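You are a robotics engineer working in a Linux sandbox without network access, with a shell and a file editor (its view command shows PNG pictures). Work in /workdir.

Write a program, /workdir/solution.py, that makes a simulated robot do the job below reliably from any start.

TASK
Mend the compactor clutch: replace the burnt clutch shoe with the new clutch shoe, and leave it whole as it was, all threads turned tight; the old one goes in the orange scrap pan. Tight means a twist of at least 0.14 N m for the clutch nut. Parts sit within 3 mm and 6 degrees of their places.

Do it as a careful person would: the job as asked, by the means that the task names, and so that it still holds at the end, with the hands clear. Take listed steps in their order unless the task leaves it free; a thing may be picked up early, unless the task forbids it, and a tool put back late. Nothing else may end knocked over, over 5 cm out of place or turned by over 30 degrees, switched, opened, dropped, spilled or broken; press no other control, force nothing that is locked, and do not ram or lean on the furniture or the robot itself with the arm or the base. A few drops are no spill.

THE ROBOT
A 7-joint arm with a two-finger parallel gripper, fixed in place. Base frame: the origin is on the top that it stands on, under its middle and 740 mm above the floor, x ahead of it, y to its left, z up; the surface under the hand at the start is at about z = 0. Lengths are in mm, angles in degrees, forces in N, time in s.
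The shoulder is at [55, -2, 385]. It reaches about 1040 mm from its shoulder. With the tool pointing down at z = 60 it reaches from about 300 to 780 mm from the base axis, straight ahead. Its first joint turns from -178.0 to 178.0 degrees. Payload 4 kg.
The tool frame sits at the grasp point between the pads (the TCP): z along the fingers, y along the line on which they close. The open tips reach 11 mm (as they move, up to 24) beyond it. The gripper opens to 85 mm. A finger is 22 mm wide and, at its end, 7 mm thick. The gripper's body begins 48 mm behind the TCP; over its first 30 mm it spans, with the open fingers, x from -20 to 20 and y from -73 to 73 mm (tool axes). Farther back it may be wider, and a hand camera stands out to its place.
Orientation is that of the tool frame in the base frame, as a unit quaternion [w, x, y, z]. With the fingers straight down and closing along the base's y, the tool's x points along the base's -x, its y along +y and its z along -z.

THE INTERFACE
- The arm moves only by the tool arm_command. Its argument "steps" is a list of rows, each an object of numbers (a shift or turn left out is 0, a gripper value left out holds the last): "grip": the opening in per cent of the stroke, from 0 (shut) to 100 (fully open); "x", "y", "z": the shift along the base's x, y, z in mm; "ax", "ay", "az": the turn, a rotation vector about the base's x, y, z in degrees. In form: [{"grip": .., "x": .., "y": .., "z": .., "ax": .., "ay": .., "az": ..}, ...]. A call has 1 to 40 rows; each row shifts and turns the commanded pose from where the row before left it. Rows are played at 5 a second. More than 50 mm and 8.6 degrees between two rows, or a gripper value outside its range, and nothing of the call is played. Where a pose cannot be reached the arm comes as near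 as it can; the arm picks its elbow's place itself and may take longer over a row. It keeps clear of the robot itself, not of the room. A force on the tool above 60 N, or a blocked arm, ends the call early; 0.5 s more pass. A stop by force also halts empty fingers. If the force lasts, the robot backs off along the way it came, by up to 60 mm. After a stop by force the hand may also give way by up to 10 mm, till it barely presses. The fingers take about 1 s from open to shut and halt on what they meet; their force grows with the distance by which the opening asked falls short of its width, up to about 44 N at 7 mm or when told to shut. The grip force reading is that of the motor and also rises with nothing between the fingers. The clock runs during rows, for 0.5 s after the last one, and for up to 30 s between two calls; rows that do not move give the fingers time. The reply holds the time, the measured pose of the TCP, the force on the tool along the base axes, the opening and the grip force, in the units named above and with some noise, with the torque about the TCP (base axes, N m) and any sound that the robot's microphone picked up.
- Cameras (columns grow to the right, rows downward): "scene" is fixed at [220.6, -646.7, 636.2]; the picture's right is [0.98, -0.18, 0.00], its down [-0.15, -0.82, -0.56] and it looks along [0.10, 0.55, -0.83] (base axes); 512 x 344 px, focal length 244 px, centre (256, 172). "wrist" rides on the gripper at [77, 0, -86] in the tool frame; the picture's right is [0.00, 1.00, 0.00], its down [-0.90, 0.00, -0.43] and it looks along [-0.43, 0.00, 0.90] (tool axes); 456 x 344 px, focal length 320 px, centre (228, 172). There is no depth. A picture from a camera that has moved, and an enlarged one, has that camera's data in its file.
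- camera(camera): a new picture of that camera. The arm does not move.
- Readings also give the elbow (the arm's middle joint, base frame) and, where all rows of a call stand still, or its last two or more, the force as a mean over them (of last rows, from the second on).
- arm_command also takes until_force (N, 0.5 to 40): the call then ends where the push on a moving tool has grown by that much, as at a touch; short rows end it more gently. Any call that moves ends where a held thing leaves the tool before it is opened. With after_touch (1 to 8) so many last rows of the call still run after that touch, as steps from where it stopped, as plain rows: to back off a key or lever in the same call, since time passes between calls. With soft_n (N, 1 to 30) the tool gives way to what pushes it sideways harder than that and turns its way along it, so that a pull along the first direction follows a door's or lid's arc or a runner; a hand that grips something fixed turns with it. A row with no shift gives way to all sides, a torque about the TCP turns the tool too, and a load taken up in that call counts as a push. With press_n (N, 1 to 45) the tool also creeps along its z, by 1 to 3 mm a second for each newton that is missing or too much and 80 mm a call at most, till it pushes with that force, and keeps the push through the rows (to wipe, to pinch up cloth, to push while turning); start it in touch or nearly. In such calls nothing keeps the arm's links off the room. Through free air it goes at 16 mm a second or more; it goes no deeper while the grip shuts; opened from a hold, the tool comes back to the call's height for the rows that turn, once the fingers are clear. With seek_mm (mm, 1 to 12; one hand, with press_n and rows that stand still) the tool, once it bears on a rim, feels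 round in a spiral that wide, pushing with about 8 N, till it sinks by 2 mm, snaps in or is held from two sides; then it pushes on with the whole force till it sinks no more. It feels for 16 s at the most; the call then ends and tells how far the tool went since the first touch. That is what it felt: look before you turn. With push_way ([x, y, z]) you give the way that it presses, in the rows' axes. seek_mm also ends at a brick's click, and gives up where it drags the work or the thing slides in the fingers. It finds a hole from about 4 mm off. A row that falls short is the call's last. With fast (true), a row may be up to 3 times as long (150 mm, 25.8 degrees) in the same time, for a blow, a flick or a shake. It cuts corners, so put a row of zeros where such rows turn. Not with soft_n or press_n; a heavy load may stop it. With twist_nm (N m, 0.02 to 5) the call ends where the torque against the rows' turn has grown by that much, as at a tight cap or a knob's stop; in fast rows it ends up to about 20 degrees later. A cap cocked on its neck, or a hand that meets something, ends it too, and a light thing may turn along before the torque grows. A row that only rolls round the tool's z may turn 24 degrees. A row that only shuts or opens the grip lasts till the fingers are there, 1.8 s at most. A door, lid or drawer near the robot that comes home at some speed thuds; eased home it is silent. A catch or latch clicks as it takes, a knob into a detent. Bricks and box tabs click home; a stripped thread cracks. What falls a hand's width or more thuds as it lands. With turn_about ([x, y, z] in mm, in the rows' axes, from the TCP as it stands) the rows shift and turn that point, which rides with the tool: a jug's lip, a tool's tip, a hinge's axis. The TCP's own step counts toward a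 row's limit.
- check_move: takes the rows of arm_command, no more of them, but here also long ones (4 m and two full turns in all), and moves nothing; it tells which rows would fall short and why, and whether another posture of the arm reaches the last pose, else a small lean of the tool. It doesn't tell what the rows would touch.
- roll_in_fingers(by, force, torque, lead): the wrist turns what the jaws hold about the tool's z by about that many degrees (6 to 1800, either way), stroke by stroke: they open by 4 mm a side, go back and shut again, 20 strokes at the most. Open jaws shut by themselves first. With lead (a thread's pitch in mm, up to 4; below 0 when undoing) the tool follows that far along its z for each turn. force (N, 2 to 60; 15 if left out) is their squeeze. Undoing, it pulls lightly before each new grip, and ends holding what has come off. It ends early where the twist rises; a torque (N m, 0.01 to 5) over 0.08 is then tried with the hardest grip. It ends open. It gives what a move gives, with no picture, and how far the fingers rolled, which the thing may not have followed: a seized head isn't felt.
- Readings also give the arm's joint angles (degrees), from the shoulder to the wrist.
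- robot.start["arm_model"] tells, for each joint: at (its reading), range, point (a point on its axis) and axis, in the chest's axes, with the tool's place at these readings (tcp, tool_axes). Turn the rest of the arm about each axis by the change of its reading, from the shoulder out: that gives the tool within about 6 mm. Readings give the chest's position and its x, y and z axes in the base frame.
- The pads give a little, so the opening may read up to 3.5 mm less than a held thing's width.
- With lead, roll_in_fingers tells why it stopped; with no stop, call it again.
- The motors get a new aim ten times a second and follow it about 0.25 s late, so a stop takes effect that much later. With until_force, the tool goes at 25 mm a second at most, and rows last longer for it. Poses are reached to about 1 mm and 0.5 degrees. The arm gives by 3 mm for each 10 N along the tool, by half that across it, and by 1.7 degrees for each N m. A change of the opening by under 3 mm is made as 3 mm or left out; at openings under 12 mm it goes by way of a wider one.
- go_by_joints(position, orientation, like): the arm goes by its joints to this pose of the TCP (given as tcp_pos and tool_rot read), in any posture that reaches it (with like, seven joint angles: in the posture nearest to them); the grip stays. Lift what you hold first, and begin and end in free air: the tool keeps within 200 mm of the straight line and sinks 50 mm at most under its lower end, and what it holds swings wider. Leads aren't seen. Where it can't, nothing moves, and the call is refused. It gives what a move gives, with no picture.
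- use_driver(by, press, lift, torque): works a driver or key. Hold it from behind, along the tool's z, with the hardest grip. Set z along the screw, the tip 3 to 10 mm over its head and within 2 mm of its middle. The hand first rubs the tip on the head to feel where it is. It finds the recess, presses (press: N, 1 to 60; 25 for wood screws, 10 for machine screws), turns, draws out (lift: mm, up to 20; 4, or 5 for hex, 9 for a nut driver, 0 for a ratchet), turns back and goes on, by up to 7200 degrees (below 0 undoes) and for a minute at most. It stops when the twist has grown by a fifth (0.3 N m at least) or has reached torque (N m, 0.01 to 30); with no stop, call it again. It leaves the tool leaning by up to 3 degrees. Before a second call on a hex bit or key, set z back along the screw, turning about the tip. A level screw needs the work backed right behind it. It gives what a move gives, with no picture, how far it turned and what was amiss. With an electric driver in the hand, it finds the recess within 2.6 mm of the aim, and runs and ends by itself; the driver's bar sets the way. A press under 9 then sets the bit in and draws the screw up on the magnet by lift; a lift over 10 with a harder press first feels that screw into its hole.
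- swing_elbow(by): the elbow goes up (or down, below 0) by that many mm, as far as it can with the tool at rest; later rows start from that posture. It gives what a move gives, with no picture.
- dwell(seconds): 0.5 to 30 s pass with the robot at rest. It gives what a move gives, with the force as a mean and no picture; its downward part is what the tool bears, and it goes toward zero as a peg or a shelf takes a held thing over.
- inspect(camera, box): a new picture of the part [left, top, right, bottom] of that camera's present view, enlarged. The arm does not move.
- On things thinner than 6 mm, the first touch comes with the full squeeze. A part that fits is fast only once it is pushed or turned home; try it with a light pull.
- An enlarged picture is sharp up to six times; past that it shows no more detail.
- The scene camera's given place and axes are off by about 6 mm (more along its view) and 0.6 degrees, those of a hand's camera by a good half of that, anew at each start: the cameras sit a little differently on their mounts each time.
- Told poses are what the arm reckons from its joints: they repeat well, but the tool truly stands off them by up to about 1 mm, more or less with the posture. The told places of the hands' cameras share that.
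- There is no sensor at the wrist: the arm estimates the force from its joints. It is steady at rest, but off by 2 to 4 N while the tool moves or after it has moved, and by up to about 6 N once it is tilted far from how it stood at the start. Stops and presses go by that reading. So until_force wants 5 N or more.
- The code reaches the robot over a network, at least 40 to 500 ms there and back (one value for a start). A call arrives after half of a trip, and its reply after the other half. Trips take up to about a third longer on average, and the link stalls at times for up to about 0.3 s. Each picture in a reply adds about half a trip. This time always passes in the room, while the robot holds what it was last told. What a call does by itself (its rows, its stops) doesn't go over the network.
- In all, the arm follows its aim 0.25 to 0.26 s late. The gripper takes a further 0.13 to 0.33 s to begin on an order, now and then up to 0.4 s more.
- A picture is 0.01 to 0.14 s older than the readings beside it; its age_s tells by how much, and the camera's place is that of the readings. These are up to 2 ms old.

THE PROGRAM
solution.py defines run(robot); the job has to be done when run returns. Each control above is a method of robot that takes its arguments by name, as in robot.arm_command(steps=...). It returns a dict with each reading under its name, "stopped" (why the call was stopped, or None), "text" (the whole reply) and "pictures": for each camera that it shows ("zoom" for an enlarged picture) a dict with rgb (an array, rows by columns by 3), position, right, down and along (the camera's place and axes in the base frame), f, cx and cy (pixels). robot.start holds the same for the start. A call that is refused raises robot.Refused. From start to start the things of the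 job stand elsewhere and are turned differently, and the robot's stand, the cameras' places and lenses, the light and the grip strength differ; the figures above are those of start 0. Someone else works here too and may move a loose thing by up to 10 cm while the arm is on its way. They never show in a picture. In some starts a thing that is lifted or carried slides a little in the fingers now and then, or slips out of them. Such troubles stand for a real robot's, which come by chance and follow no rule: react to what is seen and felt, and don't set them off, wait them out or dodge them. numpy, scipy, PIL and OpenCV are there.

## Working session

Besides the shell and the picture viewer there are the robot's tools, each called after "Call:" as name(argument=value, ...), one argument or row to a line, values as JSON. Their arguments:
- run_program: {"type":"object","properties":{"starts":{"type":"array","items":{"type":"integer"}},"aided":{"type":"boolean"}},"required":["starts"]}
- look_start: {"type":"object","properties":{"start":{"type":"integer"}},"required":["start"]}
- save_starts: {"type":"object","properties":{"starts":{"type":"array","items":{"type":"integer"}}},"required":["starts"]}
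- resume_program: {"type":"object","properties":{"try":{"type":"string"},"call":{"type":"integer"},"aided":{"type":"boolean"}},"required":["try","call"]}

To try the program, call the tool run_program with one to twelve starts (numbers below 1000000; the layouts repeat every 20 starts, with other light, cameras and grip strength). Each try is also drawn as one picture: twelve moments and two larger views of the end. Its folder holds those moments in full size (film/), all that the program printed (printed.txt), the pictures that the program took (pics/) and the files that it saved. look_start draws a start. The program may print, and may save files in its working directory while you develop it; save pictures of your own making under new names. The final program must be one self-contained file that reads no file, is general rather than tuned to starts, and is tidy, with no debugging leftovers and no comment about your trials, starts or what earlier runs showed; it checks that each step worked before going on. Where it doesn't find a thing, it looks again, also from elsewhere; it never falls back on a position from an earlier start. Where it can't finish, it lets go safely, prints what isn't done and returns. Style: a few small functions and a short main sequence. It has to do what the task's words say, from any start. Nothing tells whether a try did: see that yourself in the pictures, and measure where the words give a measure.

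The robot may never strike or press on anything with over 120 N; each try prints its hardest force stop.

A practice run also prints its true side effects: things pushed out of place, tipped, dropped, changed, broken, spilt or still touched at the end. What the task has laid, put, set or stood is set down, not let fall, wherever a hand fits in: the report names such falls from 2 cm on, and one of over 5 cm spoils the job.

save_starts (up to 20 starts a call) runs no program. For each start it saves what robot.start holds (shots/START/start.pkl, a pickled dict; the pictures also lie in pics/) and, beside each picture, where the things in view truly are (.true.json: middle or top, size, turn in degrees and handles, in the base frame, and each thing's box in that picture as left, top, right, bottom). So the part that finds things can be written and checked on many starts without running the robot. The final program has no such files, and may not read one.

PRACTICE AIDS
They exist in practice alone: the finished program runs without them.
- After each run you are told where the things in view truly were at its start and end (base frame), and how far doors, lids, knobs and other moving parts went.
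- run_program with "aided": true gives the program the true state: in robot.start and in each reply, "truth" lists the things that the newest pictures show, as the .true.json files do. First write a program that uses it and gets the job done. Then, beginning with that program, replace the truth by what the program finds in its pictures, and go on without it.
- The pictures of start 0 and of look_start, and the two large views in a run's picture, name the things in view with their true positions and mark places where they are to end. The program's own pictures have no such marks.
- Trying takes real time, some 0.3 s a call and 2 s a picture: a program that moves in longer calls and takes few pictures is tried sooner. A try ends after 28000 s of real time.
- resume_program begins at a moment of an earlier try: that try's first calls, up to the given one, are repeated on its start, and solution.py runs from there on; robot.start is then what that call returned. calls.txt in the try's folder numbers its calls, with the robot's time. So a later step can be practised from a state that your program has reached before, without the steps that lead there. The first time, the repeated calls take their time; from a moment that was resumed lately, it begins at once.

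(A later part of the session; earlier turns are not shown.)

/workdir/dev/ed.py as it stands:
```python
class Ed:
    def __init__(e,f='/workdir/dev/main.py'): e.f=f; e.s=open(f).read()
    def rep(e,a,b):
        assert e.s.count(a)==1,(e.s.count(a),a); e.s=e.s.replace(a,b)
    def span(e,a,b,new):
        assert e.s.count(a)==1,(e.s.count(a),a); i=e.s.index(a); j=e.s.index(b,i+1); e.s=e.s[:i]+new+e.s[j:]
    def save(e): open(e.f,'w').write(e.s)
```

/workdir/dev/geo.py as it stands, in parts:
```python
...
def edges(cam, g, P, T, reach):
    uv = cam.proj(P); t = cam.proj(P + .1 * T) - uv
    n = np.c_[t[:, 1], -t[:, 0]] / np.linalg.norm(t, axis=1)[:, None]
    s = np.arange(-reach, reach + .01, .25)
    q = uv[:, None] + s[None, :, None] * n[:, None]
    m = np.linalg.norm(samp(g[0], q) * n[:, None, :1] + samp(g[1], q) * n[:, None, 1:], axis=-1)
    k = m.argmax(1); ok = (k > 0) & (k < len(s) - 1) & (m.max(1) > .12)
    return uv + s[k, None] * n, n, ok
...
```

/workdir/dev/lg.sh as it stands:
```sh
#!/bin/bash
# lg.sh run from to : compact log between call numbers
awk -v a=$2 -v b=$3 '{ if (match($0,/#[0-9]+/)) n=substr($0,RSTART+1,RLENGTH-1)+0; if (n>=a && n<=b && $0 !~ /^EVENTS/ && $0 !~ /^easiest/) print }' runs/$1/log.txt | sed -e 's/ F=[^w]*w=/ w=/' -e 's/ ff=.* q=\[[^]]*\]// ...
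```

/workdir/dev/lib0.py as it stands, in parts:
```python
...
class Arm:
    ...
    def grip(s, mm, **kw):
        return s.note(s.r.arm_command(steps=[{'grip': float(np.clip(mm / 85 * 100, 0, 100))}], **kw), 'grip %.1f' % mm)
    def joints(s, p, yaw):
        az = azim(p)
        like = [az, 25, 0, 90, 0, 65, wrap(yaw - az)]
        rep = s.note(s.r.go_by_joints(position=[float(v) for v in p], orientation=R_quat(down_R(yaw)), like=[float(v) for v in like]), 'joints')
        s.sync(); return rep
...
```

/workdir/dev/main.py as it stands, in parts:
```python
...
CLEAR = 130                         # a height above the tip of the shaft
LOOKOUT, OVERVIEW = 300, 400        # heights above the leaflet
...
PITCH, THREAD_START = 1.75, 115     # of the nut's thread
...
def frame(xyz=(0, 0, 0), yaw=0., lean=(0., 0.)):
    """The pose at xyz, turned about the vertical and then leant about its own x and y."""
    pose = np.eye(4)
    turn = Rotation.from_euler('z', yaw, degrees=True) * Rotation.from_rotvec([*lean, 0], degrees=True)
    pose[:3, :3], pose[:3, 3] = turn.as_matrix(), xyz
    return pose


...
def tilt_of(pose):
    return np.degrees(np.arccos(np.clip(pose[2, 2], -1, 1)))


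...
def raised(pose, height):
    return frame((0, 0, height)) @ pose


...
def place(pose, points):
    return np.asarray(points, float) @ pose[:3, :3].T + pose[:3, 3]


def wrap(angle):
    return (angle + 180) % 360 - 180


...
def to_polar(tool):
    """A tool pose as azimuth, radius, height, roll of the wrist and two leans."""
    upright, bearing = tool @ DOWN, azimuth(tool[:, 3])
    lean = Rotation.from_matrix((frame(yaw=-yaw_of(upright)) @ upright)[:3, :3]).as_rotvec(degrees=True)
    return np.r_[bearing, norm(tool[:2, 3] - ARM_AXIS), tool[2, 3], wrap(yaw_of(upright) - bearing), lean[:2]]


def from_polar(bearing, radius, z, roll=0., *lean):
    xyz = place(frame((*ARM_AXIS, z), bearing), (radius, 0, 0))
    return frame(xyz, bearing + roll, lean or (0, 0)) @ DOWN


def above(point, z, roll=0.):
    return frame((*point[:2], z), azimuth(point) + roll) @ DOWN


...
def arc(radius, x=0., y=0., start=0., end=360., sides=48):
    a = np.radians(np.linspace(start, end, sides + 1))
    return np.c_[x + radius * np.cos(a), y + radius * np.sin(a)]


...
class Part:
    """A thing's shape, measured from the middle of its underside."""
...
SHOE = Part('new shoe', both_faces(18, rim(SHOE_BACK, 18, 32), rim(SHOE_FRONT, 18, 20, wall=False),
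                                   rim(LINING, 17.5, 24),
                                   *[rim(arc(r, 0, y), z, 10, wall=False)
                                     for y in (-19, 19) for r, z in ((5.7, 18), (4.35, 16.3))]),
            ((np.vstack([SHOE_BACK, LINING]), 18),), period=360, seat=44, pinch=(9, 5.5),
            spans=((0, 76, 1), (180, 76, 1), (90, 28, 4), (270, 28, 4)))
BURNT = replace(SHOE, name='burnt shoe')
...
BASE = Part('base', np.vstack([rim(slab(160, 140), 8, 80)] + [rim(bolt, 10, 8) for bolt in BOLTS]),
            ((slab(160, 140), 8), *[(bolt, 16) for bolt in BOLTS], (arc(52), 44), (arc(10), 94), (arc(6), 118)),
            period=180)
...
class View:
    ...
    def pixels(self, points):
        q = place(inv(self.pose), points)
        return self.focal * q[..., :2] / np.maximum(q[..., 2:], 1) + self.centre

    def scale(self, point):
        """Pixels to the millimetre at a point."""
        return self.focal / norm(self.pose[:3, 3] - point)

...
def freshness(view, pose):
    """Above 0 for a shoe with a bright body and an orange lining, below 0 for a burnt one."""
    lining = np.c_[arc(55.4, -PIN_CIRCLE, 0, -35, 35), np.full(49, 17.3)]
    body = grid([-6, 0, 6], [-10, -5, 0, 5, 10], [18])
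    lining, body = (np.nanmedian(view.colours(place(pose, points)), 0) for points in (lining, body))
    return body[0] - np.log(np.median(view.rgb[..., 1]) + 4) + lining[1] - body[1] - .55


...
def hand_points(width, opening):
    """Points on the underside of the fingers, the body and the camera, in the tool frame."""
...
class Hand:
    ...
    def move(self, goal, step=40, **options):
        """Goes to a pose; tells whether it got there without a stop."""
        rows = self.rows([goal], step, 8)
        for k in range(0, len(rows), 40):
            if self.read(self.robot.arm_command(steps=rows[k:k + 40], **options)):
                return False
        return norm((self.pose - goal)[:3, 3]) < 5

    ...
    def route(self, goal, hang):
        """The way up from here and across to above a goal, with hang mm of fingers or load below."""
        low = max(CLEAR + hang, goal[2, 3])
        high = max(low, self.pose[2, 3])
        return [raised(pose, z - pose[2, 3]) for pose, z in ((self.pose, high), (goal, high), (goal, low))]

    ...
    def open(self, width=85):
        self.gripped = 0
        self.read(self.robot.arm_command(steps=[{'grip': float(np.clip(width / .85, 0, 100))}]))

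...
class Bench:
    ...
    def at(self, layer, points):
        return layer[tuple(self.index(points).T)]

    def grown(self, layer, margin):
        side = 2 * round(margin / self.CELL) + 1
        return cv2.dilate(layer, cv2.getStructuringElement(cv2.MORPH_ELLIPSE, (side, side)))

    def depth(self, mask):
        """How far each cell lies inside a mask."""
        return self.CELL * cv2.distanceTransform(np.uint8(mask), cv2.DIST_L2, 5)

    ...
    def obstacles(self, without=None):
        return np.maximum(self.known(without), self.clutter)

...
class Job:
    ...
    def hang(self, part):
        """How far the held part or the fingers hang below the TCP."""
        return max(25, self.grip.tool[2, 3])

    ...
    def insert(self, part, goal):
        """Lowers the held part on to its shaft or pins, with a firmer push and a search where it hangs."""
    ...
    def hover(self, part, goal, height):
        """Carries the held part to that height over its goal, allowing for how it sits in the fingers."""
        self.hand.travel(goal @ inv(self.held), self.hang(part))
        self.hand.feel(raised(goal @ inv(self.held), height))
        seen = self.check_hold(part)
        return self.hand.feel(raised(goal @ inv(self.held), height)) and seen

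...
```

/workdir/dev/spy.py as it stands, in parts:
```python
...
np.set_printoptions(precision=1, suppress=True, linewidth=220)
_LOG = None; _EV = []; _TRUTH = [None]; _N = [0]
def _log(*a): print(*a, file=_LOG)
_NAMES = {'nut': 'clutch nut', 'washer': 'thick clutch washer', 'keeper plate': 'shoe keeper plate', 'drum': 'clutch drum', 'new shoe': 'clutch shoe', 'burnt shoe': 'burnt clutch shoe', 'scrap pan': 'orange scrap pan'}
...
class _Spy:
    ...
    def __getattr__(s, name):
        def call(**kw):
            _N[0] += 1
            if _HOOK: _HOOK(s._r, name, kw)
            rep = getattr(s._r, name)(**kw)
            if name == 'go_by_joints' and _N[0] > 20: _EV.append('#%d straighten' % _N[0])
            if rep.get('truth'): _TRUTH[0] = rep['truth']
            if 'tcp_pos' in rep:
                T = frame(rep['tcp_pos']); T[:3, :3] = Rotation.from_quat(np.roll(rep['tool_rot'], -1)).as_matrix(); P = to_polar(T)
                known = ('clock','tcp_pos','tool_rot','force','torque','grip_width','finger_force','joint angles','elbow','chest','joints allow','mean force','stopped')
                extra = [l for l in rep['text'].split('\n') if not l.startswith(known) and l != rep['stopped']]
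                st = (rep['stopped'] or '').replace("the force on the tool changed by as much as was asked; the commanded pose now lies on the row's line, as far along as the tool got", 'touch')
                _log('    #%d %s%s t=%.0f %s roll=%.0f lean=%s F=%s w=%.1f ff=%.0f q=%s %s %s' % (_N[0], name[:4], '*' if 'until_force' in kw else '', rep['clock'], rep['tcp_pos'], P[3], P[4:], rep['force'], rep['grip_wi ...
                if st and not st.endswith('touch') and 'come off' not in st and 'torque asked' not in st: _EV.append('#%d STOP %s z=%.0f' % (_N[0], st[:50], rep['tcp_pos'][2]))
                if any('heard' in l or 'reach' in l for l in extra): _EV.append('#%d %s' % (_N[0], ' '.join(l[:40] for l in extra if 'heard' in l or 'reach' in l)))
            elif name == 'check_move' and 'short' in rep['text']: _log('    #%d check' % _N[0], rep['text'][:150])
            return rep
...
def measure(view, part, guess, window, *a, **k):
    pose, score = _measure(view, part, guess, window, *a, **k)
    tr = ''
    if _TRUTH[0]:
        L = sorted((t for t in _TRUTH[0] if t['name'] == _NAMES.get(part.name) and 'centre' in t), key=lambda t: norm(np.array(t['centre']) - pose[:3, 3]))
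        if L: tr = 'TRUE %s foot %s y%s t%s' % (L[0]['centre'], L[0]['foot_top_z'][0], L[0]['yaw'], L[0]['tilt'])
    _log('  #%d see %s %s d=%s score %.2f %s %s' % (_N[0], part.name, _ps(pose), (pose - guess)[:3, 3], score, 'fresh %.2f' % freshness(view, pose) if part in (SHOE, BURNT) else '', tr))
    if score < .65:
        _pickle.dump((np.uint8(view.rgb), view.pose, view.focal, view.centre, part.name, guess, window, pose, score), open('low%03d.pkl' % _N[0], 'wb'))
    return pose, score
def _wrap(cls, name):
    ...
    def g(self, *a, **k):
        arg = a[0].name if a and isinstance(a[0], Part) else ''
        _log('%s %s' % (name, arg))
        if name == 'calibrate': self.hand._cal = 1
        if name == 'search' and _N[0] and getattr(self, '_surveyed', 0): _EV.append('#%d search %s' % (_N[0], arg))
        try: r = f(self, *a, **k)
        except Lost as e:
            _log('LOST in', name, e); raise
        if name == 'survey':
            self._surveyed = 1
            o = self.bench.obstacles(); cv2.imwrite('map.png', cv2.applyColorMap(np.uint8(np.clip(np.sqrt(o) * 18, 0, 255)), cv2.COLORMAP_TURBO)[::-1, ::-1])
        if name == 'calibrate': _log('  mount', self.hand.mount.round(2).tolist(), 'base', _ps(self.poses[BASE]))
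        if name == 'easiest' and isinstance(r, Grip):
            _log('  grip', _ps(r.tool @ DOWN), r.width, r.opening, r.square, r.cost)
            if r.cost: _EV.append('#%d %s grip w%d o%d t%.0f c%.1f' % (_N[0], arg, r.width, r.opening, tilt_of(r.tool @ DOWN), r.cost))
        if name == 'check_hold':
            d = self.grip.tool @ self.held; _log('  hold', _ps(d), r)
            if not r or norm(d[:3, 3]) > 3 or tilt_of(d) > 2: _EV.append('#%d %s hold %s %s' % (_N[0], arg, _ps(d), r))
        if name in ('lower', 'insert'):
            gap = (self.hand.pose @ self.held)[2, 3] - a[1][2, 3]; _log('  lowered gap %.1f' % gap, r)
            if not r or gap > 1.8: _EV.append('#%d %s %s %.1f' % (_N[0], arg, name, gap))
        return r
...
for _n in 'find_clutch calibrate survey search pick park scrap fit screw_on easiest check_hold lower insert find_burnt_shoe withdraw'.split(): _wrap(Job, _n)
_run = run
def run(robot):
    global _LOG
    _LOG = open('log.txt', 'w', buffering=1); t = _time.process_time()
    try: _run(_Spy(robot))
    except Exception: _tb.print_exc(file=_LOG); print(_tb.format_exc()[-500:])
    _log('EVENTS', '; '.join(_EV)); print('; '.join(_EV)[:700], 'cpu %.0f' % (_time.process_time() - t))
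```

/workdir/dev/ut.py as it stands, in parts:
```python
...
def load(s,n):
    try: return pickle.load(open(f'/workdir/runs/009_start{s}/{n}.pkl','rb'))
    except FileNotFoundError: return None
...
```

```bash
cd /workdir; dev/lg.sh 014_start15 41 57; dev/lg.sh 014_start2 45 64 | grep -v '^ #.* arm_ '; dev/lg.sh 014_start3 236 259
```

```text
 #41 roll t=152 [500.2, 190.5, 134.5] roll=-153 w=29.3 ['fingers rolled: -920.0', 'strokes: 6']
 #42 see nut [500.6 191.4 108.9] y-129 t0.0 d=[0.1 0.7 0.9] score 0.95 TRUE [500.0, 190.0, 114.0] foot 108.0 y-160.0 t0
 #43 arm_* t=154 [500.2, 191.6, 135.5] roll=-152 w=29.3 
 #44 roll t=222 [499.5, 189.7, 138.6] roll=-152 w=29.3 ['fingers rolled: -720.0', 'strokes: 5']
 #45 see nut [500.1 191.2 112.8] y-129 t0.0 d=[0.4 1.4 0.7] score 0.91 TRUE [500.0, 190.0, 117.0] foot 112.0 y-159.0 t0
 #46 arm_* t=224 [499.7, 190.7, 139.4] roll=-153 w=29.3 
 #47 roll t=275 [499.7, 190.2, 147.1] roll=-152 w=18.6 STOP:it has come off its thread and is still held ['fingers rolled: -540.0', 'strokes: 4']
 #48 arm_ t=276 [499.6, 190.1, 146.9] roll=-152 w=18.6 
 #49 arm_ t=277 [500.0, 190.1, 156.0] roll=-152 w=18.6 
park nut
 #51 arm_ t=286 [500.3, 75.3, 156.3] roll=-84 w=18.6 
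 #52 arm_* t=291 [500.2, 75.5, 66.1] roll=-84 w=18.6 
check_hold nut
 #53 see nut [500.2 79.3 33.3] y-74 t0.1 d=[ 0. 3.7 -6.3] score 0.87 TRUE [500.0, 76.0, 40.0] foot 34.0 y75.0 t3
 hold [-3.6 1. -6.3] y0 t0.0 True
 #54 arm_* t=293 [500.6, 72.2, 72.4] roll=-85 w=18.6 
lower nut
 #55 arm_* t=296 [500.4, 72.1, 38.0] roll=-85 w=18.6 
 #56 arm_* t=300 [500.7, 72.1, 31.8] roll=-85 w=18.6 STOP:stopped in row 11: touch 
 lowered gap -1.0 True
 #57 arm_ t=301 [500.7, 72.1, 31.7] roll=-85 w=31.2 
 #45 see nut [ 324.1 -381.6 103.9] y-76 t0.0 d=[ 0.3 -0.1 -0.3] score 0.78 TRUE [325.0, -382.0, 109.0] foot 104.0 y135.0 t0
 #46 arm_* t=83 [324.1, -382.0, 130.4] roll=-20 w=31.7 
 #47 roll t=160 [325.8, -382.1, 134.4] roll=-150 w=29.1 ['fingers rolled: -950.0', 'strokes: 6']
 #48 see nut [ 325.2 -382.1 108.3] y155 t0.0 d=[-0.5 0.2 0.4] score 0.94 TRUE [325.0, -382.0, 114.0] foot 108.0 y4.0 t0
 #49 arm_* t=163 [325.4, -382.3, 134.7] roll=-150 w=29.1 
 #50 roll t=233 [325.1, -382.0, 138.0] roll=-150 w=29.1 ['fingers rolled: -720.0', 'strokes: 5']
 #51 see nut [ 325. -382.1 112.1] y155 t0.0 d=[-0. 0.1 0.6] score 0.90 TRUE [325.0, -382.0, 117.0] foot 112.0 y5.0 t0
 #52 arm_* t=235 [325.1, -381.9, 138.4] roll=-149 w=29.1 
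 #53 roll t=286 [325.0, -381.2, 145.8] roll=-149 w=18.9 STOP:it has come off its thread and is still held ['fingers rolled: -540.0', 'strokes: 4']
park nut
 #58 arm_* t=298 [406.1, -299.6, 65.6] roll=71 w=18.9 
check_hold nut
 #59 see nut [ 403.5 -300.5 38.6] y29 t0.5 d=[-2.7 -1.1 -0.5] score 0.88 TRUE [406.0, -299.0, 45.0] foot 39.0 y60.0 t1
 hold [-2.9 0.4 -0.5] y-1 t0.0 True
 #60 arm_* t=300 [408.9, -299.6, 67.0] roll=72 w=18.9 
lower nut
 #61 arm_* t=303 [409.0, -298.0, 32.6] roll=71 w=18.9 
 #62 arm_* t=306 [409.3, -298.7, 25.9] roll=71 w=18.9 STOP:stopped in row 11: touch 
 lowered gap -1.1 True
 #236 see nut [ 266.3 -368.5 -0.9] y31 t0.0 d=[-0.5 -0.4 -0.9] score 0.92 TRUE [266.0, -369.0, 5.0] foot 0.0 y61.0 t0
 #237 arm_* t=615 [266.3, -368.2, 26.0] roll=92 w=30.8 
 #238 see nut [ 266.5 -368.5 -0.4] y31 t0.0 d=[-0.1 -0.3 -0.4] score 0.95 TRUE [266.0, -369.0, 5.0] foot 0.0 y61.0 t0
 #239 arm_* t=616 [267.3, -368.3, 26.7] roll=91 w=30.8 
 #240 arm_ t=618 [267.4, -368.3, 26.8] roll=91 w=18.7 
 #241 arm_ t=622 [267.4, -368.3, 156.8] roll=91 w=18.7 
screw_on nut
 #243 arm_ t=625 [185.2, -451.7, 157.4] roll=0 w=18.7 
 #244 arm_* t=627 [183.7, -451.7, 151.5] roll=-0 w=18.7 
check_hold nut
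 #245 see nut [ 184. -448.9 123.8] y-76 t0.3 d=[ 0.1 2.8 -1.2] score 0.84 TRUE [183.0, -450.0, 130.0] foot 124.0 y-45.0 t1
 hold [-2.7 0.9 -1.2] y-1 t0.0 True
 #246 arm_* t=628 [184.6, -454.0, 152.1] roll=1 w=18.7 
insert nut
lower nut
 #247 arm_* t=630 [184.9, -454.6, 147.8] roll=1 w=18.7 
 #248 arm_* t=632 [184.5, -454.2, 143.1] roll=1 w=18.7 STOP:stopped in row 7: touch 
 lowered gap 0.4 True
 lowered gap 0.4 True
 #249 roll t=695 [183.9, -452.7, 138.6] roll=150 w=29.2 ['fingers rolled: 930.0', 'strokes: 6']
 #250 see nut [ 184.9 -451.7 111. ] y75 t0.0 d=[ 0.9 0.8 -1.1] score 0.90 TRUE [184.0, -453.0, 116.0] foot 111.0 y106.0 t0
 #251 arm_* t=697 [184.6, -451.7, 137.6] roll=150 w=29.2 
 #252 roll t=770 [183.9, -452.1, 132.4] roll=150 w=29.2 ['fingers rolled: 900.0', 'strokes: 6']
 #253 see nut [ 185. -451.7 106.7] y75 t0.0 d=[0.8 0.7 0.8] score 0.94 TRUE [184.0, -453.0, 112.0] foot 106.0 y-74.0 t0
 #254 arm_* t=771 [185.3, -451.6, 133.5] roll=150 w=29.2 
 #255 roll t=824 [184.4, -452.6, 132.0] roll=-117 w=29.2 STOP:the twist at the wrist rose to the torque asked for ['fingers rolled: 501.0', 'strokes: 5']
 #256 arm_ t=825 [184.4, -452.6, 131.9] roll=-117 w=32.0 
 #257 arm_ t=827 [184.5, -452.7, 155.2] roll=-117 w=32.0 
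 #258 see nut [ 185.3 -452. 103. ] y168 t0.0 d=[ 0.8 0.5 -2.5] score 0.91 TRUE [184.0, -453.0, 109.0] foot 104.0 y138.0 t0
withdraw 
 #259 arm_ t=830 [184.2, -452.4, 229.6] roll=-117 w=32.0 
```

```bash
cd /workdir; cat > dev/e1.py <<'EOF'
from ed import Ed
e=Ed()
e.rep("TRIES = 8","TRIES = 12")
e.rep("CLEAR = 130                         # a height above the tip of the shaft","CLEAR = 155                         # a height of the TCP with the fingers above the shaft")
e.span("    def rows(self, goals, step, turn):","        steps = [(",'''    def path(self, goals, step, turn=8):
        """Poses from here through the goals, on arcs round the arm's axis and within the roll of the wrist."""
        last, poses = to_polar(self.pose), [self.pose]
        last[3] = self.joints[6] + wrap(last[3] - self.joints[6])
        for goal in map(to_polar, goals):
            if abs(wrap(goal[3] - last[3])) < 15:
                goal[3] = last[3] + wrap(goal[3] - last[3])
            d = goal - last
            way = norm([np.radians(d[0]) * max(goal[1], last[1]), d[1], d[2]])
            count = int(max(way / step, norm([d[0] + d[3], d[4], d[5]]) / turn)) + 1
            poses += [from_polar(*at) for at in np.linspace(last, goal, count + 1)[1:]]
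            last = goal
        return poses

    def rows(self, goals, step, turn=8):
        poses = self.path(goals, step, turn)
''')
e.rep("rows = self.rows([goal], step, 8)","rows = self.rows([goal], step)")
e.span("    def route(self, goal, hang):","            if norm(pose - self.pose) > 2",'''    def route(self, goal, z):
        """The way up from here to a height of at least z, across, and down to that height above a goal."""
        low = max(z, goal[2, 3])
        high = max(low, self.pose[2, 3])
        return [raised(pose, z - pose[2, 3]) for pose, z in ((self.pose, high), (goal, high), (goal, low))]

    def travel(self, goal, z=CLEAR):
        for leg, step in enumerate((10, 30, 30)):
            pose = self.route(goal, z)[leg]
''')
e.rep("*self.route(goal, 25), goal","*self.route(goal, CLEAR), goal")
e.rep("self.hand.travel(above(hub[:, 3], 0, roll), 45)","self.hand.travel(above(hub[:, 3], CLEAR + 20, roll))")
e.rep("self.hand.travel(self.hand.pose, 100)","self.hand.travel(self.hand.pose, LOOKOUT)")
e.rep("""        hand.travel(pose @ grip.tool)
""","""        self.approach(pose @ grip.tool, hand_points(85, 85), CLEAR)
""")
e.rep("""        hand.travel(hand.pose, self.hang(part))
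""","")
e.rep("looking again on the way down, and lifts it clear.","looking again on the way down.")
e.span("    def hang(self, part):","    def check_hold",'''    def approach(self, goal, points, floor, without=None):
        """Goes to above a tool pose, at a height of at least floor and with these points of the tool clear."""
        heights = self.bench.grown(self.bench.obstacles(without), 14)
        swept = np.vstack([place(pose, points) - (0, 0, pose[2, 3]) for pose in self.hand.path([goal], 10)])
        self.hand.travel(goal, np.clip((self.bench.at(heights, swept) + 12 - swept[:, 2]).max(), floor, LOOKOUT))

    def carry(self, part, goal):
        """Takes the held part to above its goal, keeping it as low as the things on the way allow."""
        points = np.vstack([hand_points(self.grip.width, self.grip.width), place(self.held, part.edges[:, 0])])
        tool = goal @ inv(self.held)
        way = (tool - self.hand.pose)[:2, 3]
        if norm(way) > 170 and goal[2, 3] > self.hand.pose[2, 3]:
            self.approach(frame((*way * (1 - 120 / norm(way)), 0)) @ self.hand.pose, points, 0, part)
        self.approach(tool, points, 0, part)

''')
e.rep("""        self.hand.travel(goal @ inv(self.held), self.hang(part))
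""","""        self.carry(part, goal)
""")
e.rep("self.hover(part, goal, 40)","self.hover(part, goal, 20)")
e.rep("entry = 26 if part is SHOE else CLEAR - 5 - seat[2, 3]","entry = 26 if part is SHOE else SHAFT_TIP + 8 - seat[2, 3]")
e.rep("PITCH, THREAD_START = 1.75, 115     # of the nut's thread","SHAFT_TIP, THREAD_START = 117.5, 115\nPITCH = 1.75")
e.rep("(arc(6), 118))","(arc(6), SHAFT_TIP))")
e.rep("""        cost += 2 * np.maximum(0, 340 - reach)
""","""        cost += 2 * np.maximum(0, 340 - reach)
        cost += 2 * np.maximum(0, 70 + part.radius - self.depth(self.clutter == 0).ravel())
""")
# twins
e.span("        spots = spots[wood < 3]","    def free_spot",'''        return spots[(wood < 3) & ~self.twin_at(view, part, spots)]

    def twin_at(self, view, part, points):
        """For each point, whether the view shows another known part of the same shape there."""
        twins = [pose[:3, 3] for other, pose in self.poses.items() if other is not part and other.edges is part.edges]
        near = [norm(view.pixels(points) - view.pixels(twin), axis=1) < 14 * view.scale(twin) for twin in twins]
        return np.any([np.zeros(len(points)), *near], 0)

''')
e.rep("""        return part not in (SHOE, BURNT) or freshness(view, pose) * (1 if part is SHOE else -1) > -.2
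""","""        if part in (SHOE, BURNT):
            twin = self.bench.twin_at(view, part, pose[None, :3, 3])[0]
            return not twin and freshness(view, pose) * (1 if part is SHOE else -1) > -.2
        return True
""")
e.rep("self.hand.move(above(point, z, roll) @ frame((.3 * z, 0, 0)))","self.hand.travel(above(point, z, roll) @ frame((.3 * z, 0, 0)))")
e.rep("""        self.hand.move(raised(self.hand.pose, max(LOOKOUT - here[2], 0)))
""","")
e.rep("""        self.hand.move(above(self.poses[BASE][:, 3], OVERVIEW))
        views =""","""        views =""")
e.rep("enumerate((10, 30, 30))","enumerate((10 if self.pose[2, 3] < CLEAR else 30, 30, 30))")
e.save()
EOF
cd dev && python e1.py && cd ..
cat > dev/drop.py <<'EOF'


# ======== forced drops (development)
import random as _random, base64 as _b64
_P_DROP = float(_PD); _RNG = _random.Random(); _JOB = [None]; _DROPS = []
_init = Job.__init__
def _init2(self, robot): _init(self, robot); _JOB[0] = self
Job.__init__ = _init2
_STEP = [None]
_bring = Job.bring
def _bring2(self, part, put): _STEP[0] = (part.name, put.__name__); return _bring(self, part, put)
Job.bring = _bring2
def _state(job):
    h = job.hand
    return dict(mount=h.mount, first_pose=h.first_pose, first={k: (v.pose, v.focal, v.centre, v.size) for k, v in h.first_views.items()},
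                clutter=job.bench.clutter, wood=job.bench.wood, corner=job.bench.corner, poses={p.name: v for p, v in job.poses.items()},
                seats={p.name: v for p, v in job.seats.items()}, step=_STEP[0], call=_CALLS[0])
_search = Job.search
def _search2(self, part):
    if getattr(self, '_surveyed', 0):
        _pickle.dump(_state(self), open('state%03d.pkl' % _CALLS[0], 'wb'))
    return _search(self, part)
Job.search = _search2
def _HOOK(r, name, kw):
    job = _JOB[0]
    if name != 'arm_command' or not job or not job.hand.gripped or 'until_force' in kw or 'press_n' in kw: return
    rows = kw['steps']; way = sum(np.hypot(q.get('x', 0), q.get('y', 0)) for q in rows)
    if way < 60 or job.load.name not in _WHICH or _RNG.random() > _P_DROP or sum(d == _STEP[0] for d in _DROPS) >= 2: return
    _DROPS.append(_STEP[0])
    k = _RNG.randrange(-1, len(rows) - 1); rows = [dict(q) for q in rows[:min(k + 4, 39)]]
    if k < 0: rows.insert(0, {}); k = 0
    rows[k]['grip'] = min((job.hand.gripped + 8) / .85, 100)
    r.arm_command(steps=rows); rep = r.arm_command(steps=[{'grip': 0}]); _CALLS[0] += 4
    T = [t for c in ('scene', 'wrist') for t in r.camera(camera=c).get('truth', []) if t['name'] == _NAMES[job.load.name] and 'centre' in t]
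    c = job.poses[BASE][:2, 3]; T = [t for t in T if not (job.load is SHOE and abs(t['centre'][2] - 53) < 1 and t['tilt'] < 1)]
    msg = 'DROP %s #%d ' % (job.load.name, _CALLS[0]) + ('r%.0f z%.0f t%d' % (norm(T[0]['centre'][:2] - c), T[0]['centre'][2], T[0]['tilt']) if T else 'unseen')
    _log(msg, T[:1]); _EV.append(msg)
    return rep
EOF
python - <<'EOF'
import sys; sys.path.insert(0,'/workdir/dev')
from ed import Ed
e=Ed('/workdir/dev/spy.py')
e.rep("""            if _HOOK: _HOOK(s._r, name, kw)
            rep = getattr(s._r, name)(**kw)
""","""            rep = _HOOK(s._r, name, kw) if _HOOK else None
            if rep is None: rep = getattr(s._r, name)(**kw); _CALLS[0] += 1
            _N[0] = _CALLS[0]
""")
e.rep("_N = [0]\n","_N = [0]; _CALLS = [0]\n")
e.rep("if name == 'search' and _N[0] and getattr(self, '_surveyed', 0): _EV.append('#%d search %s' % (_N[0], arg))","n0 = _N[0]")
e.rep("        if name == 'survey':","        if name == 'search' and getattr(self, '_surveyed', 0): _EV.append('#%d found %s +%d t%.0f' % (n0, arg, _N[0] - n0, tilt_of(self.poses[a[0]])))\n        if name == 'survey':")
e.rep("if st and not st.endswith('touch') and","if 'left the tool' in st: _EV.append('#%d SLIP z=%.0f' % (_N[0], rep['tcp_pos'][2]))\n                elif st and not st.endswith('touch') and")
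e.rep("if any('heard' in l or 'reach' in l for l in extra)","if any('reach' in l or 'heard' in l and 'thud' not in l for l in extra)")
e.rep("if score < .65:","if .38 < score < .62:")
e.rep("    _log('EVENTS'","    _log('EVENTS'")
e.rep("_run = run\n","_run = run\n_print = print\ndef print(*a, **k):\n    if 'file' in k or not (': it slipped' in a[0] or a[0].startswith('The clutch')): _print(*a, **k)\n")
e.save()
EOF
cat > dev/build.sh <<'EOF'
#!/bin/bash
# build.sh [drop probability] [parts]
cd /workdir
( cat dev/main.py dev/spy.py; echo "_PD = ${1:-0}; _WHICH = '${2:-nut washer drum keeper plate new shoe burnt shoe}'"; cat dev/drop.py ) > solution.py
python -c "import solution"
EOF
chmod +x dev/build.sh; dev/build.sh 0.5; sed -n 186,190p runs/014_start16/calls.txt; head -8 runs/014_start16/calls.txt; grep -n check runs/014_start16/calls.txt | head -3
```

```text
186 503.6 s arm_command
187 505.6 s arm_command
188 509.4 s arm_command
189 511.9 s arm_command
190 512.2 s camera
1 0.1 s camera
2 0.5 s inspect
3 4.6 s arm_command
4 4.8 s camera
5 5.2 s inspect
6 7.6 s go_by_joints
7 9.1 s arm_command
8 9.4 s inspect
41:41 66.5 s check_move
56:56 276.3 s check_move
66:66 302.6 s check_move
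```

```bash
cd /workdir; cat > dev/e1.py <<'EOF'
from ed import Ed
e=Ed()
e.rep("norm(way) > 170 and goal[2, 3] > self.hand.pose[2, 3]","norm(way) > 170 and tool[2, 3] > self.hand.pose[2, 3] + 20")
e.rep("THREE_SHOES = np","PINS = Part('pins', None, ((arc(4, 0, -19), 18), (arc(4, 0, 19), 18)))\nTHREE_SHOES = np")
e.rep("self.seats[SHOE] = seats[0]","self.poses[PINS] = self.seats[SHOE] = seats[0]")
e.save()
EOF
cd dev && python e1.py && cd .. && dev/build.sh 0.5
```

```text
(no output)
```

Call:
run_program(
  starts=[0,4,8,10,11,16,17,18,19,6,12,5],
  aided=true,
)

```text
start 0: the program ran to its end; ended at 486 s after 187 calls; force stops 0; side effects: none; picture: runs/015_start0/film.png
truly, at the start (base frame, mm): clutch shoe middle [386.0, -422.0, 9.0], turned -71.0 degrees; clutch drum middle [219.0, -488.0, 71.0], turned 135.0 degrees; thick clutch washer middle [219.0, -488.0, 100.0], turned 135.0 degrees; clutch nut middle [219.0, -488.0, 109.0], turned 135.0 degrees; orange scrap pan top [294.0, -303.0, 4.0], turned 135.0 degrees; orange scrap pan middle [294.0, -303.0, 15.0], turned 135.0 degrees; clutch leaflet middle [62.0, -672.0, 133.0], turned 122.0 degrees
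truly, at the end (base frame, mm): clutch drum middle [219.0, -488.0, 71.0], turned 135.0 degrees; thick clutch washer middle [219.0, -488.0, 100.0], turned 135.0 degrees; clutch nut middle [108.0, -380.0, 10.0], turned 89.0 degrees; orange scrap pan top [294.0, -303.0, 4.0], turned 135.0 degrees; clutch leaflet middle [62.0, -672.0, 133.0], turned 122.0 degrees; orange scrap pan middle [294.0, -303.0, 15.0], turned 135.0 degrees
Stopped: the nut is nowhere to be seen. Not done: take off the nut, take off the washer, take off the drum, take off the keeper plate, find the burnt shoe, scrap it, fit the new shoe, fit the keeper plate, fit the drum, fit the washer, tighten the nut.
DROP nut #56 r156 z10 t90; #170 out of reach, approached as far as the a; #171 out of reach, approached as far as the a; #176 out of reach, approached as far as the a; #177 out of reach, approached as far as the a cpu 32

start 4: the program ran to its end; ended at 780 s after 383 calls; force stops 0; side effects: clutch shoe burnt was dropped, not set down; picture: runs/015_start4/film.png
truly, at the start (base frame, mm): clutch shoe middle [558.0, 488.0, 9.0], turned -45.0 degrees; clutch drum middle [290.0, 417.0, 71.0], turned 45.0 degrees; thick clutch washer middle [290.0, 417.0, 100.0], turned 45.0 degrees; clutch nut middle [290.0, 417.0, 109.0], turned 45.0 degrees; orange scrap pan top [438.0, 594.0, 4.0], turned 45.0 degrees; clutch leaflet middle [70.0, 570.0, 133.0], turned 48.0 degrees; bearings box middle [-293.0, 293.0, 50.0], turned 55.0 degrees
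truly, at the end (base frame, mm): 
Stopped: the burnt shoe is nowhere to be seen. Not done: scrap it, fit the new shoe, fit the keeper plate, fit the drum, fit the washer, tighten the nut.
#51 SLIP z=156; #51 found nut +3 t0; DROP washer #87 r100 z4 t180; #87 found washer +3 t0; #122 drum hold [0. 0. 0.] y0 t0.0 False; #124 found drum +4 t0; #156 SLIP z=155; #156 found keeper plate +3 t0; DROP keeper plate #171 unseen; #171 found keeper plate +3 t0; DROP burnt shoe #211 unseen; #286 out of reach, approached as far as the a; #287 out of reach, approached as far as the a; #292 out of reach, approached as far as the a; #293 out of reach, approached as far as the a cpu 89

start 8: the program ran to its end; ended at 601 s after 252 calls; force stops 0; side effects: none; picture: runs/015_start8/film.png
truly, at the start (base frame, mm): clutch shoe middle [618.0, 81.0, 9.0], turned 95.0 degrees; clutch drum middle [450.0, 240.0, 71.0], turned 0.0 degrees; thick clutch washer middle [450.0, 240.0, 100.0], turned 0.0 degrees; orange scrap pan top [680.0, 260.0, 4.0], turned 0.0 degrees
truly, at the end (base frame, mm): clutch shoe middle [450.0, 198.0, 53.0], turned -90.0 degrees; clutch shoe middle [487.0, 262.0, 53.0], turned 30.0 degrees; clutch shoe middle [618.0, 81.0, 9.0], turned 95.0 degrees; shoe keeper plate middle [450.0, 241.0, 69.0], turned 1.0 degrees; clutch drum middle [474.0, 157.0, 57.0], turned 28.0 degrees; thick clutch washer middle [318.0, 240.0, 4.0], turned -177.0 degrees; burnt clutch shoe middle [413.0, 262.0, 53.0], turned 150.0 degrees; orange scrap pan top [680.0, 260.0, 4.0], turned 0.0 degrees; orange scrap pan middle [680.0, 260.0, 15.0], turned 0.0 degrees; clutch leaflet middle [532.0, 471.0, 133.0], turned -5.0 degrees
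Stopped: the drum is nowhere to be seen. Not done: take off the drum, take off the keeper plate, find the burnt shoe, scrap it, fit the new shoe, fit the keeper plate, fit the drum, fit the washer, tighten the nut.
DROP washer #71 unseen; #71 found washer +3 t0; #104 SLIP z=156 cpu 28

start 10: the program ran to its end; ended at 528 s after 229 calls; force stops 0; side effects: none; picture: runs/015_start10/film.png
truly, at the start (base frame, mm): clutch shoe middle [456.0, 283.0, 9.0], turned 67.0 degrees; clutch drum middle [500.0, 190.0, 71.0], turned 0.0 degrees; thick clutch washer middle [500.0, 190.0, 100.0], turned 0.0 degrees; clutch nut middle [500.0, 190.0, 109.0], turned 0.0 degrees; orange scrap pan top [730.0, 210.0, 4.0], turned 0.0 degrees; clutch leaflet middle [567.0, 429.0, 133.0], turned 1.0 degrees
truly, at the end (base frame, mm): clutch shoe middle [537.0, 212.0, 53.0], turned 30.0 degrees; clutch shoe middle [456.0, 283.0, 9.0], turned 67.0 degrees; shoe keeper plate middle [500.0, 190.0, 69.0], turned 0.0 degrees; clutch drum middle [486.0, 157.0, 75.0], turned -10.0 degrees; thick clutch washer middle [369.0, 191.0, 4.0], turned 22.0 degrees; clutch nut middle [501.0, 75.0, 5.0], turned 75.0 degrees; burnt clutch shoe middle [463.0, 212.0, 53.0], turned 150.0 degrees; orange scrap pan top [730.0, 210.0, 4.0], turned 0.0 degrees; orange scrap pan middle [730.0, 210.0, 15.0], turned 0.0 degrees; clutch leaflet middle [567.0, 429.0, 133.0], turned 1.0 degrees
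Stopped: the drum is nowhere to be seen. Not done: take off the drum, take off the keeper plate, find the burnt shoe, scrap it, fit the new shoe, fit the keeper plate, fit the drum, fit the washer, tighten the nut.
#84 SLIP z=156; #84 found drum +3 t0; DROP drum #99 r36 z75 t47; #154 out of reach, approached as far as the a; #160 out of reach, approached as far as the a cpu 25

start 11: the program ran to its end; ended at 463 s after 184 calls; force stops 0; side effects: none; picture: runs/015_start11/film.png
truly, at the start (base frame, mm): clutch shoe middle [605.0, 32.0, 9.0], turned 56.0 degrees; clutch drum middle [500.0, 190.0, 71.0], turned 0.0 degrees; thick clutch washer middle [500.0, 190.0, 100.0], turned 0.0 degrees; clutch nut middle [500.0, 190.0, 109.0], turned 0.0 degrees; orange scrap pan top [730.0, 210.0, 4.0], turned 0.0 degrees; clutch leaflet middle [537.0, 406.0, 133.0], turned -1.0 degrees
truly, at the end (base frame, mm): clutch shoe middle [605.0, 32.0, 9.0], turned 56.0 degrees; clutch drum middle [500.0, 190.0, 71.0], turned 0.0 degrees; thick clutch washer middle [500.0, 190.0, 100.0], turned 0.0 degrees; clutch nut middle [510.0, 107.0, 10.0], turned 148.0 degrees; orange scrap pan top [730.0, 210.0, 4.0], turned 0.0 degrees; clutch leaflet middle [537.0, 406.0, 133.0], turned -1.0 degrees; orange scrap pan middle [730.0, 210.0, 15.0], turned 0.0 degrees
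Stopped: the nut is nowhere to be seen. Not done: take off the nut, take off the washer, take off the drum, take off the keeper plate, find the burnt shoe, scrap it, fit the new shoe, fit the keeper plate, fit the drum, fit the washer, tighten the nut.
DROP nut #54 r84 z10 t90; #109 out of reach, approached as far as the a; #115 out of reach, approached as far as the a cpu 32

start 16: the program ran to its end; ended at 946 s after 535 calls; force stops 0; side effects: clutch shoe burnt was dropped, not set down; picture: runs/015_start16/film.png
truly, at the start (base frame, mm): clutch shoe middle [307.0, -210.0, 9.0], turned -145.0 degrees; clutch drum middle [219.0, -417.0, 71.0], turned 135.0 degrees; thick clutch washer middle [219.0, -417.0, 100.0], turned 135.0 degrees; clutch nut middle [219.0, -417.0, 109.0], turned 135.0 degrees; orange scrap pan top [42.0, -269.0, 4.0], turned 135.0 degrees; clutch leaflet middle [-37.0, -552.0, 133.0], turned 129.0 degrees; orange scrap pan middle [42.0, -269.0, 15.0], turned 135.0 degrees
truly, at the end (base frame, mm): clutch shoe middle [249.0, -387.0, 53.0], turned 44.0 degrees; clutch shoe middle [178.0, -406.0, 53.0], turned 165.0 degrees; clutch shoe middle [230.0, -458.0, 53.0], turned -75.0 degrees; shoe keeper plate middle [219.0, -417.0, 69.0], turned -24.0 degrees; clutch drum middle [293.0, -421.0, 59.0], turned 109.0 degrees; thick clutch washer middle [323.0, -539.0, 4.0], turned 127.0 degrees; burnt clutch shoe middle [46.0, -295.0, 13.0], turned 165.0 degrees; orange scrap pan top [43.0, -269.0, 4.0], turned 135.0 degrees; clutch leaflet middle [-37.0, -552.0, 133.0], turned 129.0 degrees
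keeper plate: the keeper plate has moved
Stopped: the drum is nowhere to be seen. Not done: fit the drum, fit the washer, tighten the nut.
DROP washer #77 r2 z100 t0; #77 found washer +3 t0; #106 SLIP z=155; #106 found drum +3 t5; DROP drum #125 r127 z31 t5; #125 found drum +4 t5; DROP drum #144 r133 z31 t5; #144 found drum +4 t5; #160 SLIP z=61; #160 found drum +4 t5; #176 SLIP z=62; #176 found drum +4 t5; #195 drum hold [-4.3  5.7 -0.1] y0 t0.0 True; DROP keeper plate #213 r164 z7 t0; #213 found keeper plate +3 t0; DROP burnt shoe #253 r209 z13 t180; #253 found burnt shoe +4 t0; #258 burnt shoe grip w28 o40 t0 c4.0; DROP keeper plate #317 r157 z7 t0; #317 found keeper plate +4 t0; #327 found keeper plate +4 t0; #367 STOP stopped in row 9: the arm was blocked; the command z=186 cpu 49

start 17: the program ran to its end; ended at 701 s after 378 calls; force stops 0; side effects: clutch shoe burnt was dropped, not set down; picture: runs/015_start17/film.png
truly, at the start (base frame, mm): clutch shoe middle [509.0, 357.0, 9.0], turned 158.0 degrees; clutch drum middle [290.0, 417.0, 71.0], turned 45.0 degrees; thick clutch washer middle [290.0, 417.0, 100.0], turned 45.0 degrees; clutch nut middle [290.0, 417.0, 109.0], turned 45.0 degrees; orange scrap pan top [438.0, 594.0, 4.0], turned 45.0 degrees; clutch leaflet middle [156.0, 592.0, 133.0], turned 39.0 degrees
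truly, at the end (base frame, mm): clutch shoe middle [320.0, 387.0, 53.0], turned -45.0 degrees; clutch shoe middle [301.0, 459.0, 53.0], turned 75.0 degrees; clutch shoe middle [509.0, 357.0, 9.0], turned 158.0 degrees; shoe keeper plate middle [535.0, 475.0, 7.0], turned 75.0 degrees; clutch drum middle [341.0, 235.0, 25.0], turned 98.0 degrees; thick clutch washer middle [195.0, 326.0, 4.0], turned -156.0 degrees; clutch nut middle [371.0, 372.0, 5.0], turned -162.0 degrees; burnt clutch shoe middle [471.0, 625.0, 18.0], turned -51.0 degrees; orange scrap pan top [436.0, 598.0, 4.0], turned 45.0 degrees; clutch leaflet middle [156.0, 592.0, 133.0], turned 39.0 degrees
Stopped: the burnt shoe is nowhere to be seen. Not done: scrap it, fit the new shoe, fit the keeper plate, fit the drum, fit the washer, tighten the nut.
DROP washer #71 r1 z100 t0; #71 found washer +3 t0; DROP washer #86 r99 z4 t0; #86 found washer +3 t0; #121 drum hold [0. 0. 0.] y0 t0.0 False; #124 drum lower 6.2; DROP drum #129 r161 z25 t0; #129 found drum +4 t0; DROP drum #148 r168 z25 t0; #149 SLIP z=76; #148 found drum +5 t0; DROP keeper plate #185 r222 z7 t0; #185 found keeper plate +3 t0; DROP burnt shoe #225 r276 z18 t90; #232 out of reach, approached as far as the a; #238 out of reach, approached as far as the a; #239 out of reach, approached as far as the a; #244 out of reach, approached as far as the a; #245 out of reach, approached as far as the a; #302 out of reach, approached as far as the a; #303 out of reach, approached as f cpu 76

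start 18: the program ran to its end; ended at 454 s after 213 calls; force stops 0; side effects: none; picture: runs/015_start18/film.png
truly, at the start (base frame, mm): clutch shoe middle [194.0, -239.0, 9.0], turned -79.0 degrees; clutch drum middle [184.0, -382.0, 71.0], turned 135.0 degrees; thick clutch washer middle [184.0, -382.0, 100.0], turned 135.0 degrees; clutch nut middle [184.0, -382.0, 109.0], turned 135.0 degrees; orange scrap pan top [7.0, -233.0, 4.0], turned 135.0 degrees; clutch leaflet middle [65.0, -567.0, 133.0], turned 131.0 degrees; orange scrap pan middle [7.0, -233.0, 15.0], turned 135.0 degrees
truly, at the end (base frame, mm): clutch shoe middle [214.0, -351.0, 53.0], turned 45.0 degrees; clutch shoe middle [142.0, -371.0, 53.0], turned 165.0 degrees; clutch shoe middle [194.0, -239.0, 9.0], turned -79.0 degrees; shoe keeper plate middle [184.0, -382.0, 69.0], turned 135.0 degrees; clutch drum middle [443.0, -329.0, 25.0], turned 41.0 degrees; thick clutch washer middle [276.0, -476.0, 4.0], turned 147.0 degrees; burnt clutch shoe middle [195.0, -423.0, 53.0], turned -75.0 degrees; orange scrap pan top [7.0, -233.0, 4.0], turned 135.0 degrees; clutch leaflet middle [65.0, -567.0, 133.0], turned 131.0 degrees
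Stopped: the drum is nowhere to be seen. Not done: take off the drum, take off the keeper plate, find the burnt shoe, scrap it, fit the new shoe, fit the keeper plate, fit the drum, fit the washer, tighten the nut.
#85 SLIP z=155 cpu 24

start 19: the program ran to its end; ended at 565 s after 285 calls; force stops 0; side effects: none; picture: runs/015_start19/film.png
truly, at the start (base frame, mm): clutch shoe middle [668.0, -140.0, 9.0], turned -35.0 degrees; clutch drum middle [500.0, 90.0, 71.0], turned 0.0 degrees; thick clutch washer middle [500.0, 90.0, 100.0], turned 0.0 degrees; orange scrap pan top [730.0, 110.0, 4.0], turned 0.0 degrees
truly, at the end (base frame, mm): clutch shoe middle [500.0, 47.0, 53.0], turned -90.0 degrees; clutch shoe middle [537.0, 112.0, 53.0], turned 30.0 degrees; clutch shoe middle [668.0, -140.0, 9.0], turned -35.0 degrees; shoe keeper plate middle [500.0, 90.0, 69.0], turned 0.0 degrees; clutch drum middle [491.0, -108.0, 25.0], turned -28.0 degrees; thick clutch washer middle [565.0, -30.0, 4.0], turned 67.0 degrees; clutch nut middle [501.0, -27.0, 5.0], turned 106.0 degrees; burnt clutch shoe middle [463.0, 112.0, 53.0], turned 150.0 degrees; orange scrap pan top [730.0, 110.0, 4.0], turned 0.0 degrees; orange scrap pan middle [730.0, 110.0, 15.0], turned 0.0 degrees; clutch leaflet middle [412.0, 298.0, 133.0], turned -6.0 degrees
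Stopped: the drum is nowhere to be seen. Not done: take off the drum, take off the keeper plate, find the burnt shoe, scrap it, fit the new shoe, fit the keeper plate, fit the drum, fit the washer, tighten the nut.
DROP nut #81 r84 z5 t0; #81 found nut +9 t0; #91 nut grip w19 o31 t20 c7.0; #106 nut hold [ 1.4  2.5 -1.7] y-1 t0.0 True; DROP washer #124 r109 z4 t0; #124 found washer +3 t0; #157 SLIP z=156 cpu 44

start 6: the program ran to its end; ended at 510 s after 262 calls; force stops 0; side effects: none; picture: runs/015_start6/film.png
truly, at the start (base frame, mm): clutch shoe middle [265.0, -300.0, 9.0], turned -86.0 degrees; clutch drum middle [290.0, -488.0, 71.0], turned 135.0 degrees; thick clutch washer middle [290.0, -488.0, 100.0], turned 135.0 degrees; clutch nut middle [290.0, -488.0, 109.0], turned 135.0 degrees; orange scrap pan top [113.0, -339.0, 4.0], turned 135.0 degrees
truly, at the end (base frame, mm): clutch drum middle [290.0, -488.0, 71.0], turned 135.0 degrees; thick clutch washer middle [320.0, -537.0, 26.0], turned -147.0 degrees; clutch leaflet middle [64.0, -566.0, 133.0], turned 133.0 degrees
nut: the nut has moved
Stopped: the washer is nowhere to be seen. Not done: take off the washer, take off the drum, take off the keeper plate, find the burnt shoe, scrap it, fit the new shoe, fit the keeper plate, fit the drum, fit the washer, tighten the nut.
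DROP nut #54 r41 z84 t2; #54 found nut +3 t0; DROP nut #69 r56 z84 t2; #69 found nut +4 t0; #82 SLIP z=133; #82 found nut +4 t0; #92 found nut +4 t0; DROP washer #129 r58 z26 t90; #141 out of reach, approached as far as the a; #142 out of reach, approached as far as the a; #147 out of reach, approached as far as the a; #148 out of reach, approached as far as the a; #245 out of reach, approached as far as the a; #246 out of reach, approached as far as the a; #251 out of reach, approached as far as the a; #252 out of reach, approached as far as the a cpu 32

start 12: the program ran to its end; ended at 326 s after 140 calls; force stops 0; side effects: none; picture: runs/015_start12/film.png
truly, at the start (base frame, mm): clutch shoe middle [251.0, -240.0, 9.0], turned 115.0 degrees; clutch drum middle [255.0, -452.0, 71.0], turned 135.0 degrees; thick clutch washer middle [255.0, -452.0, 100.0], turned 135.0 degrees; clutch nut middle [255.0, -452.0, 109.0], turned 135.0 degrees; orange scrap pan top [78.0, -304.0, 4.0], turned 135.0 degrees; clutch leaflet middle [5.0, -579.0, 133.0], turned 139.0 degrees; orange scrap pan middle [78.0, -304.0, 15.0], turned 135.0 degrees; drive belt box middle [-329.0, -329.0, 35.0], turned 139.0 degrees
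truly, at the end (base frame, mm): clutch shoe middle [251.0, -240.0, 9.0], turned 115.0 degrees; clutch drum middle [255.0, -452.0, 71.0], turned 135.0 degrees; thick clutch washer middle [365.0, -710.0, 4.0], turned -31.0 degrees; clutch nut middle [338.0, -370.0, 5.0], turned 60.0 degrees; clutch leaflet middle [5.0, -579.0, 133.0], turned 139.0 degrees; orange scrap pan middle [78.0, -304.0, 15.0], turned 135.0 degrees
Stopped: the arm cannot reach the place of the washer. Not done: take off the washer, take off the drum, take off the keeper plate, find the burnt shoe, scrap it, fit the new shoe, fit the keeper plate, fit the drum, fit the washer, tighten the nut.
DROP washer #71 r281 z4 t180; #71 found washer +9 t0 cpu 9

start 5: the program ran to its end; ended at 557 s after 295 calls; force stops 0; side effects: none; picture: runs/015_start5/film.png
truly, at the start (base frame, mm): clutch shoe middle [562.0, -172.0, 9.0], turned -55.0 degrees; clutch drum middle [500.0, -10.0, 71.0], turned 0.0 degrees; thick clutch washer middle [500.0, -10.0, 100.0], turned 0.0 degrees; orange scrap pan top [730.0, 10.0, 4.0], turned 0.0 degrees
truly, at the end (base frame, mm): clutch shoe middle [500.0, -53.0, 53.0], turned -90.0 degrees; clutch shoe middle [537.0, 12.0, 53.0], turned 30.0 degrees; clutch shoe middle [562.0, -171.0, 9.0], turned -56.0 degrees; shoe keeper plate middle [500.0, -10.0, 69.0], turned 0.0 degrees; clutch drum middle [493.0, -158.0, 26.0], turned -99.0 degrees; thick clutch washer middle [443.0, -132.0, 4.0], turned 17.0 degrees; burnt clutch shoe middle [463.0, 12.0, 53.0], turned 150.0 degrees; orange scrap pan top [730.0, 10.0, 4.0], turned 0.0 degrees; orange scrap pan middle [730.0, 10.0, 15.0], turned 0.0 degrees; clutch leaflet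 middle [453.0, 248.0, 133.0], turned 7.0 degrees
Stopped: the drum is nowhere to be seen. Not done: take off the drum, take off the keeper plate, find the burnt shoe, scrap it, fit the new shoe, fit the keeper plate, fit the drum, fit the washer, tighten the nut.
DROP washer #98 r1 z100 t0; #98 found washer +3 t0; #127 SLIP z=156 cpu 44
```

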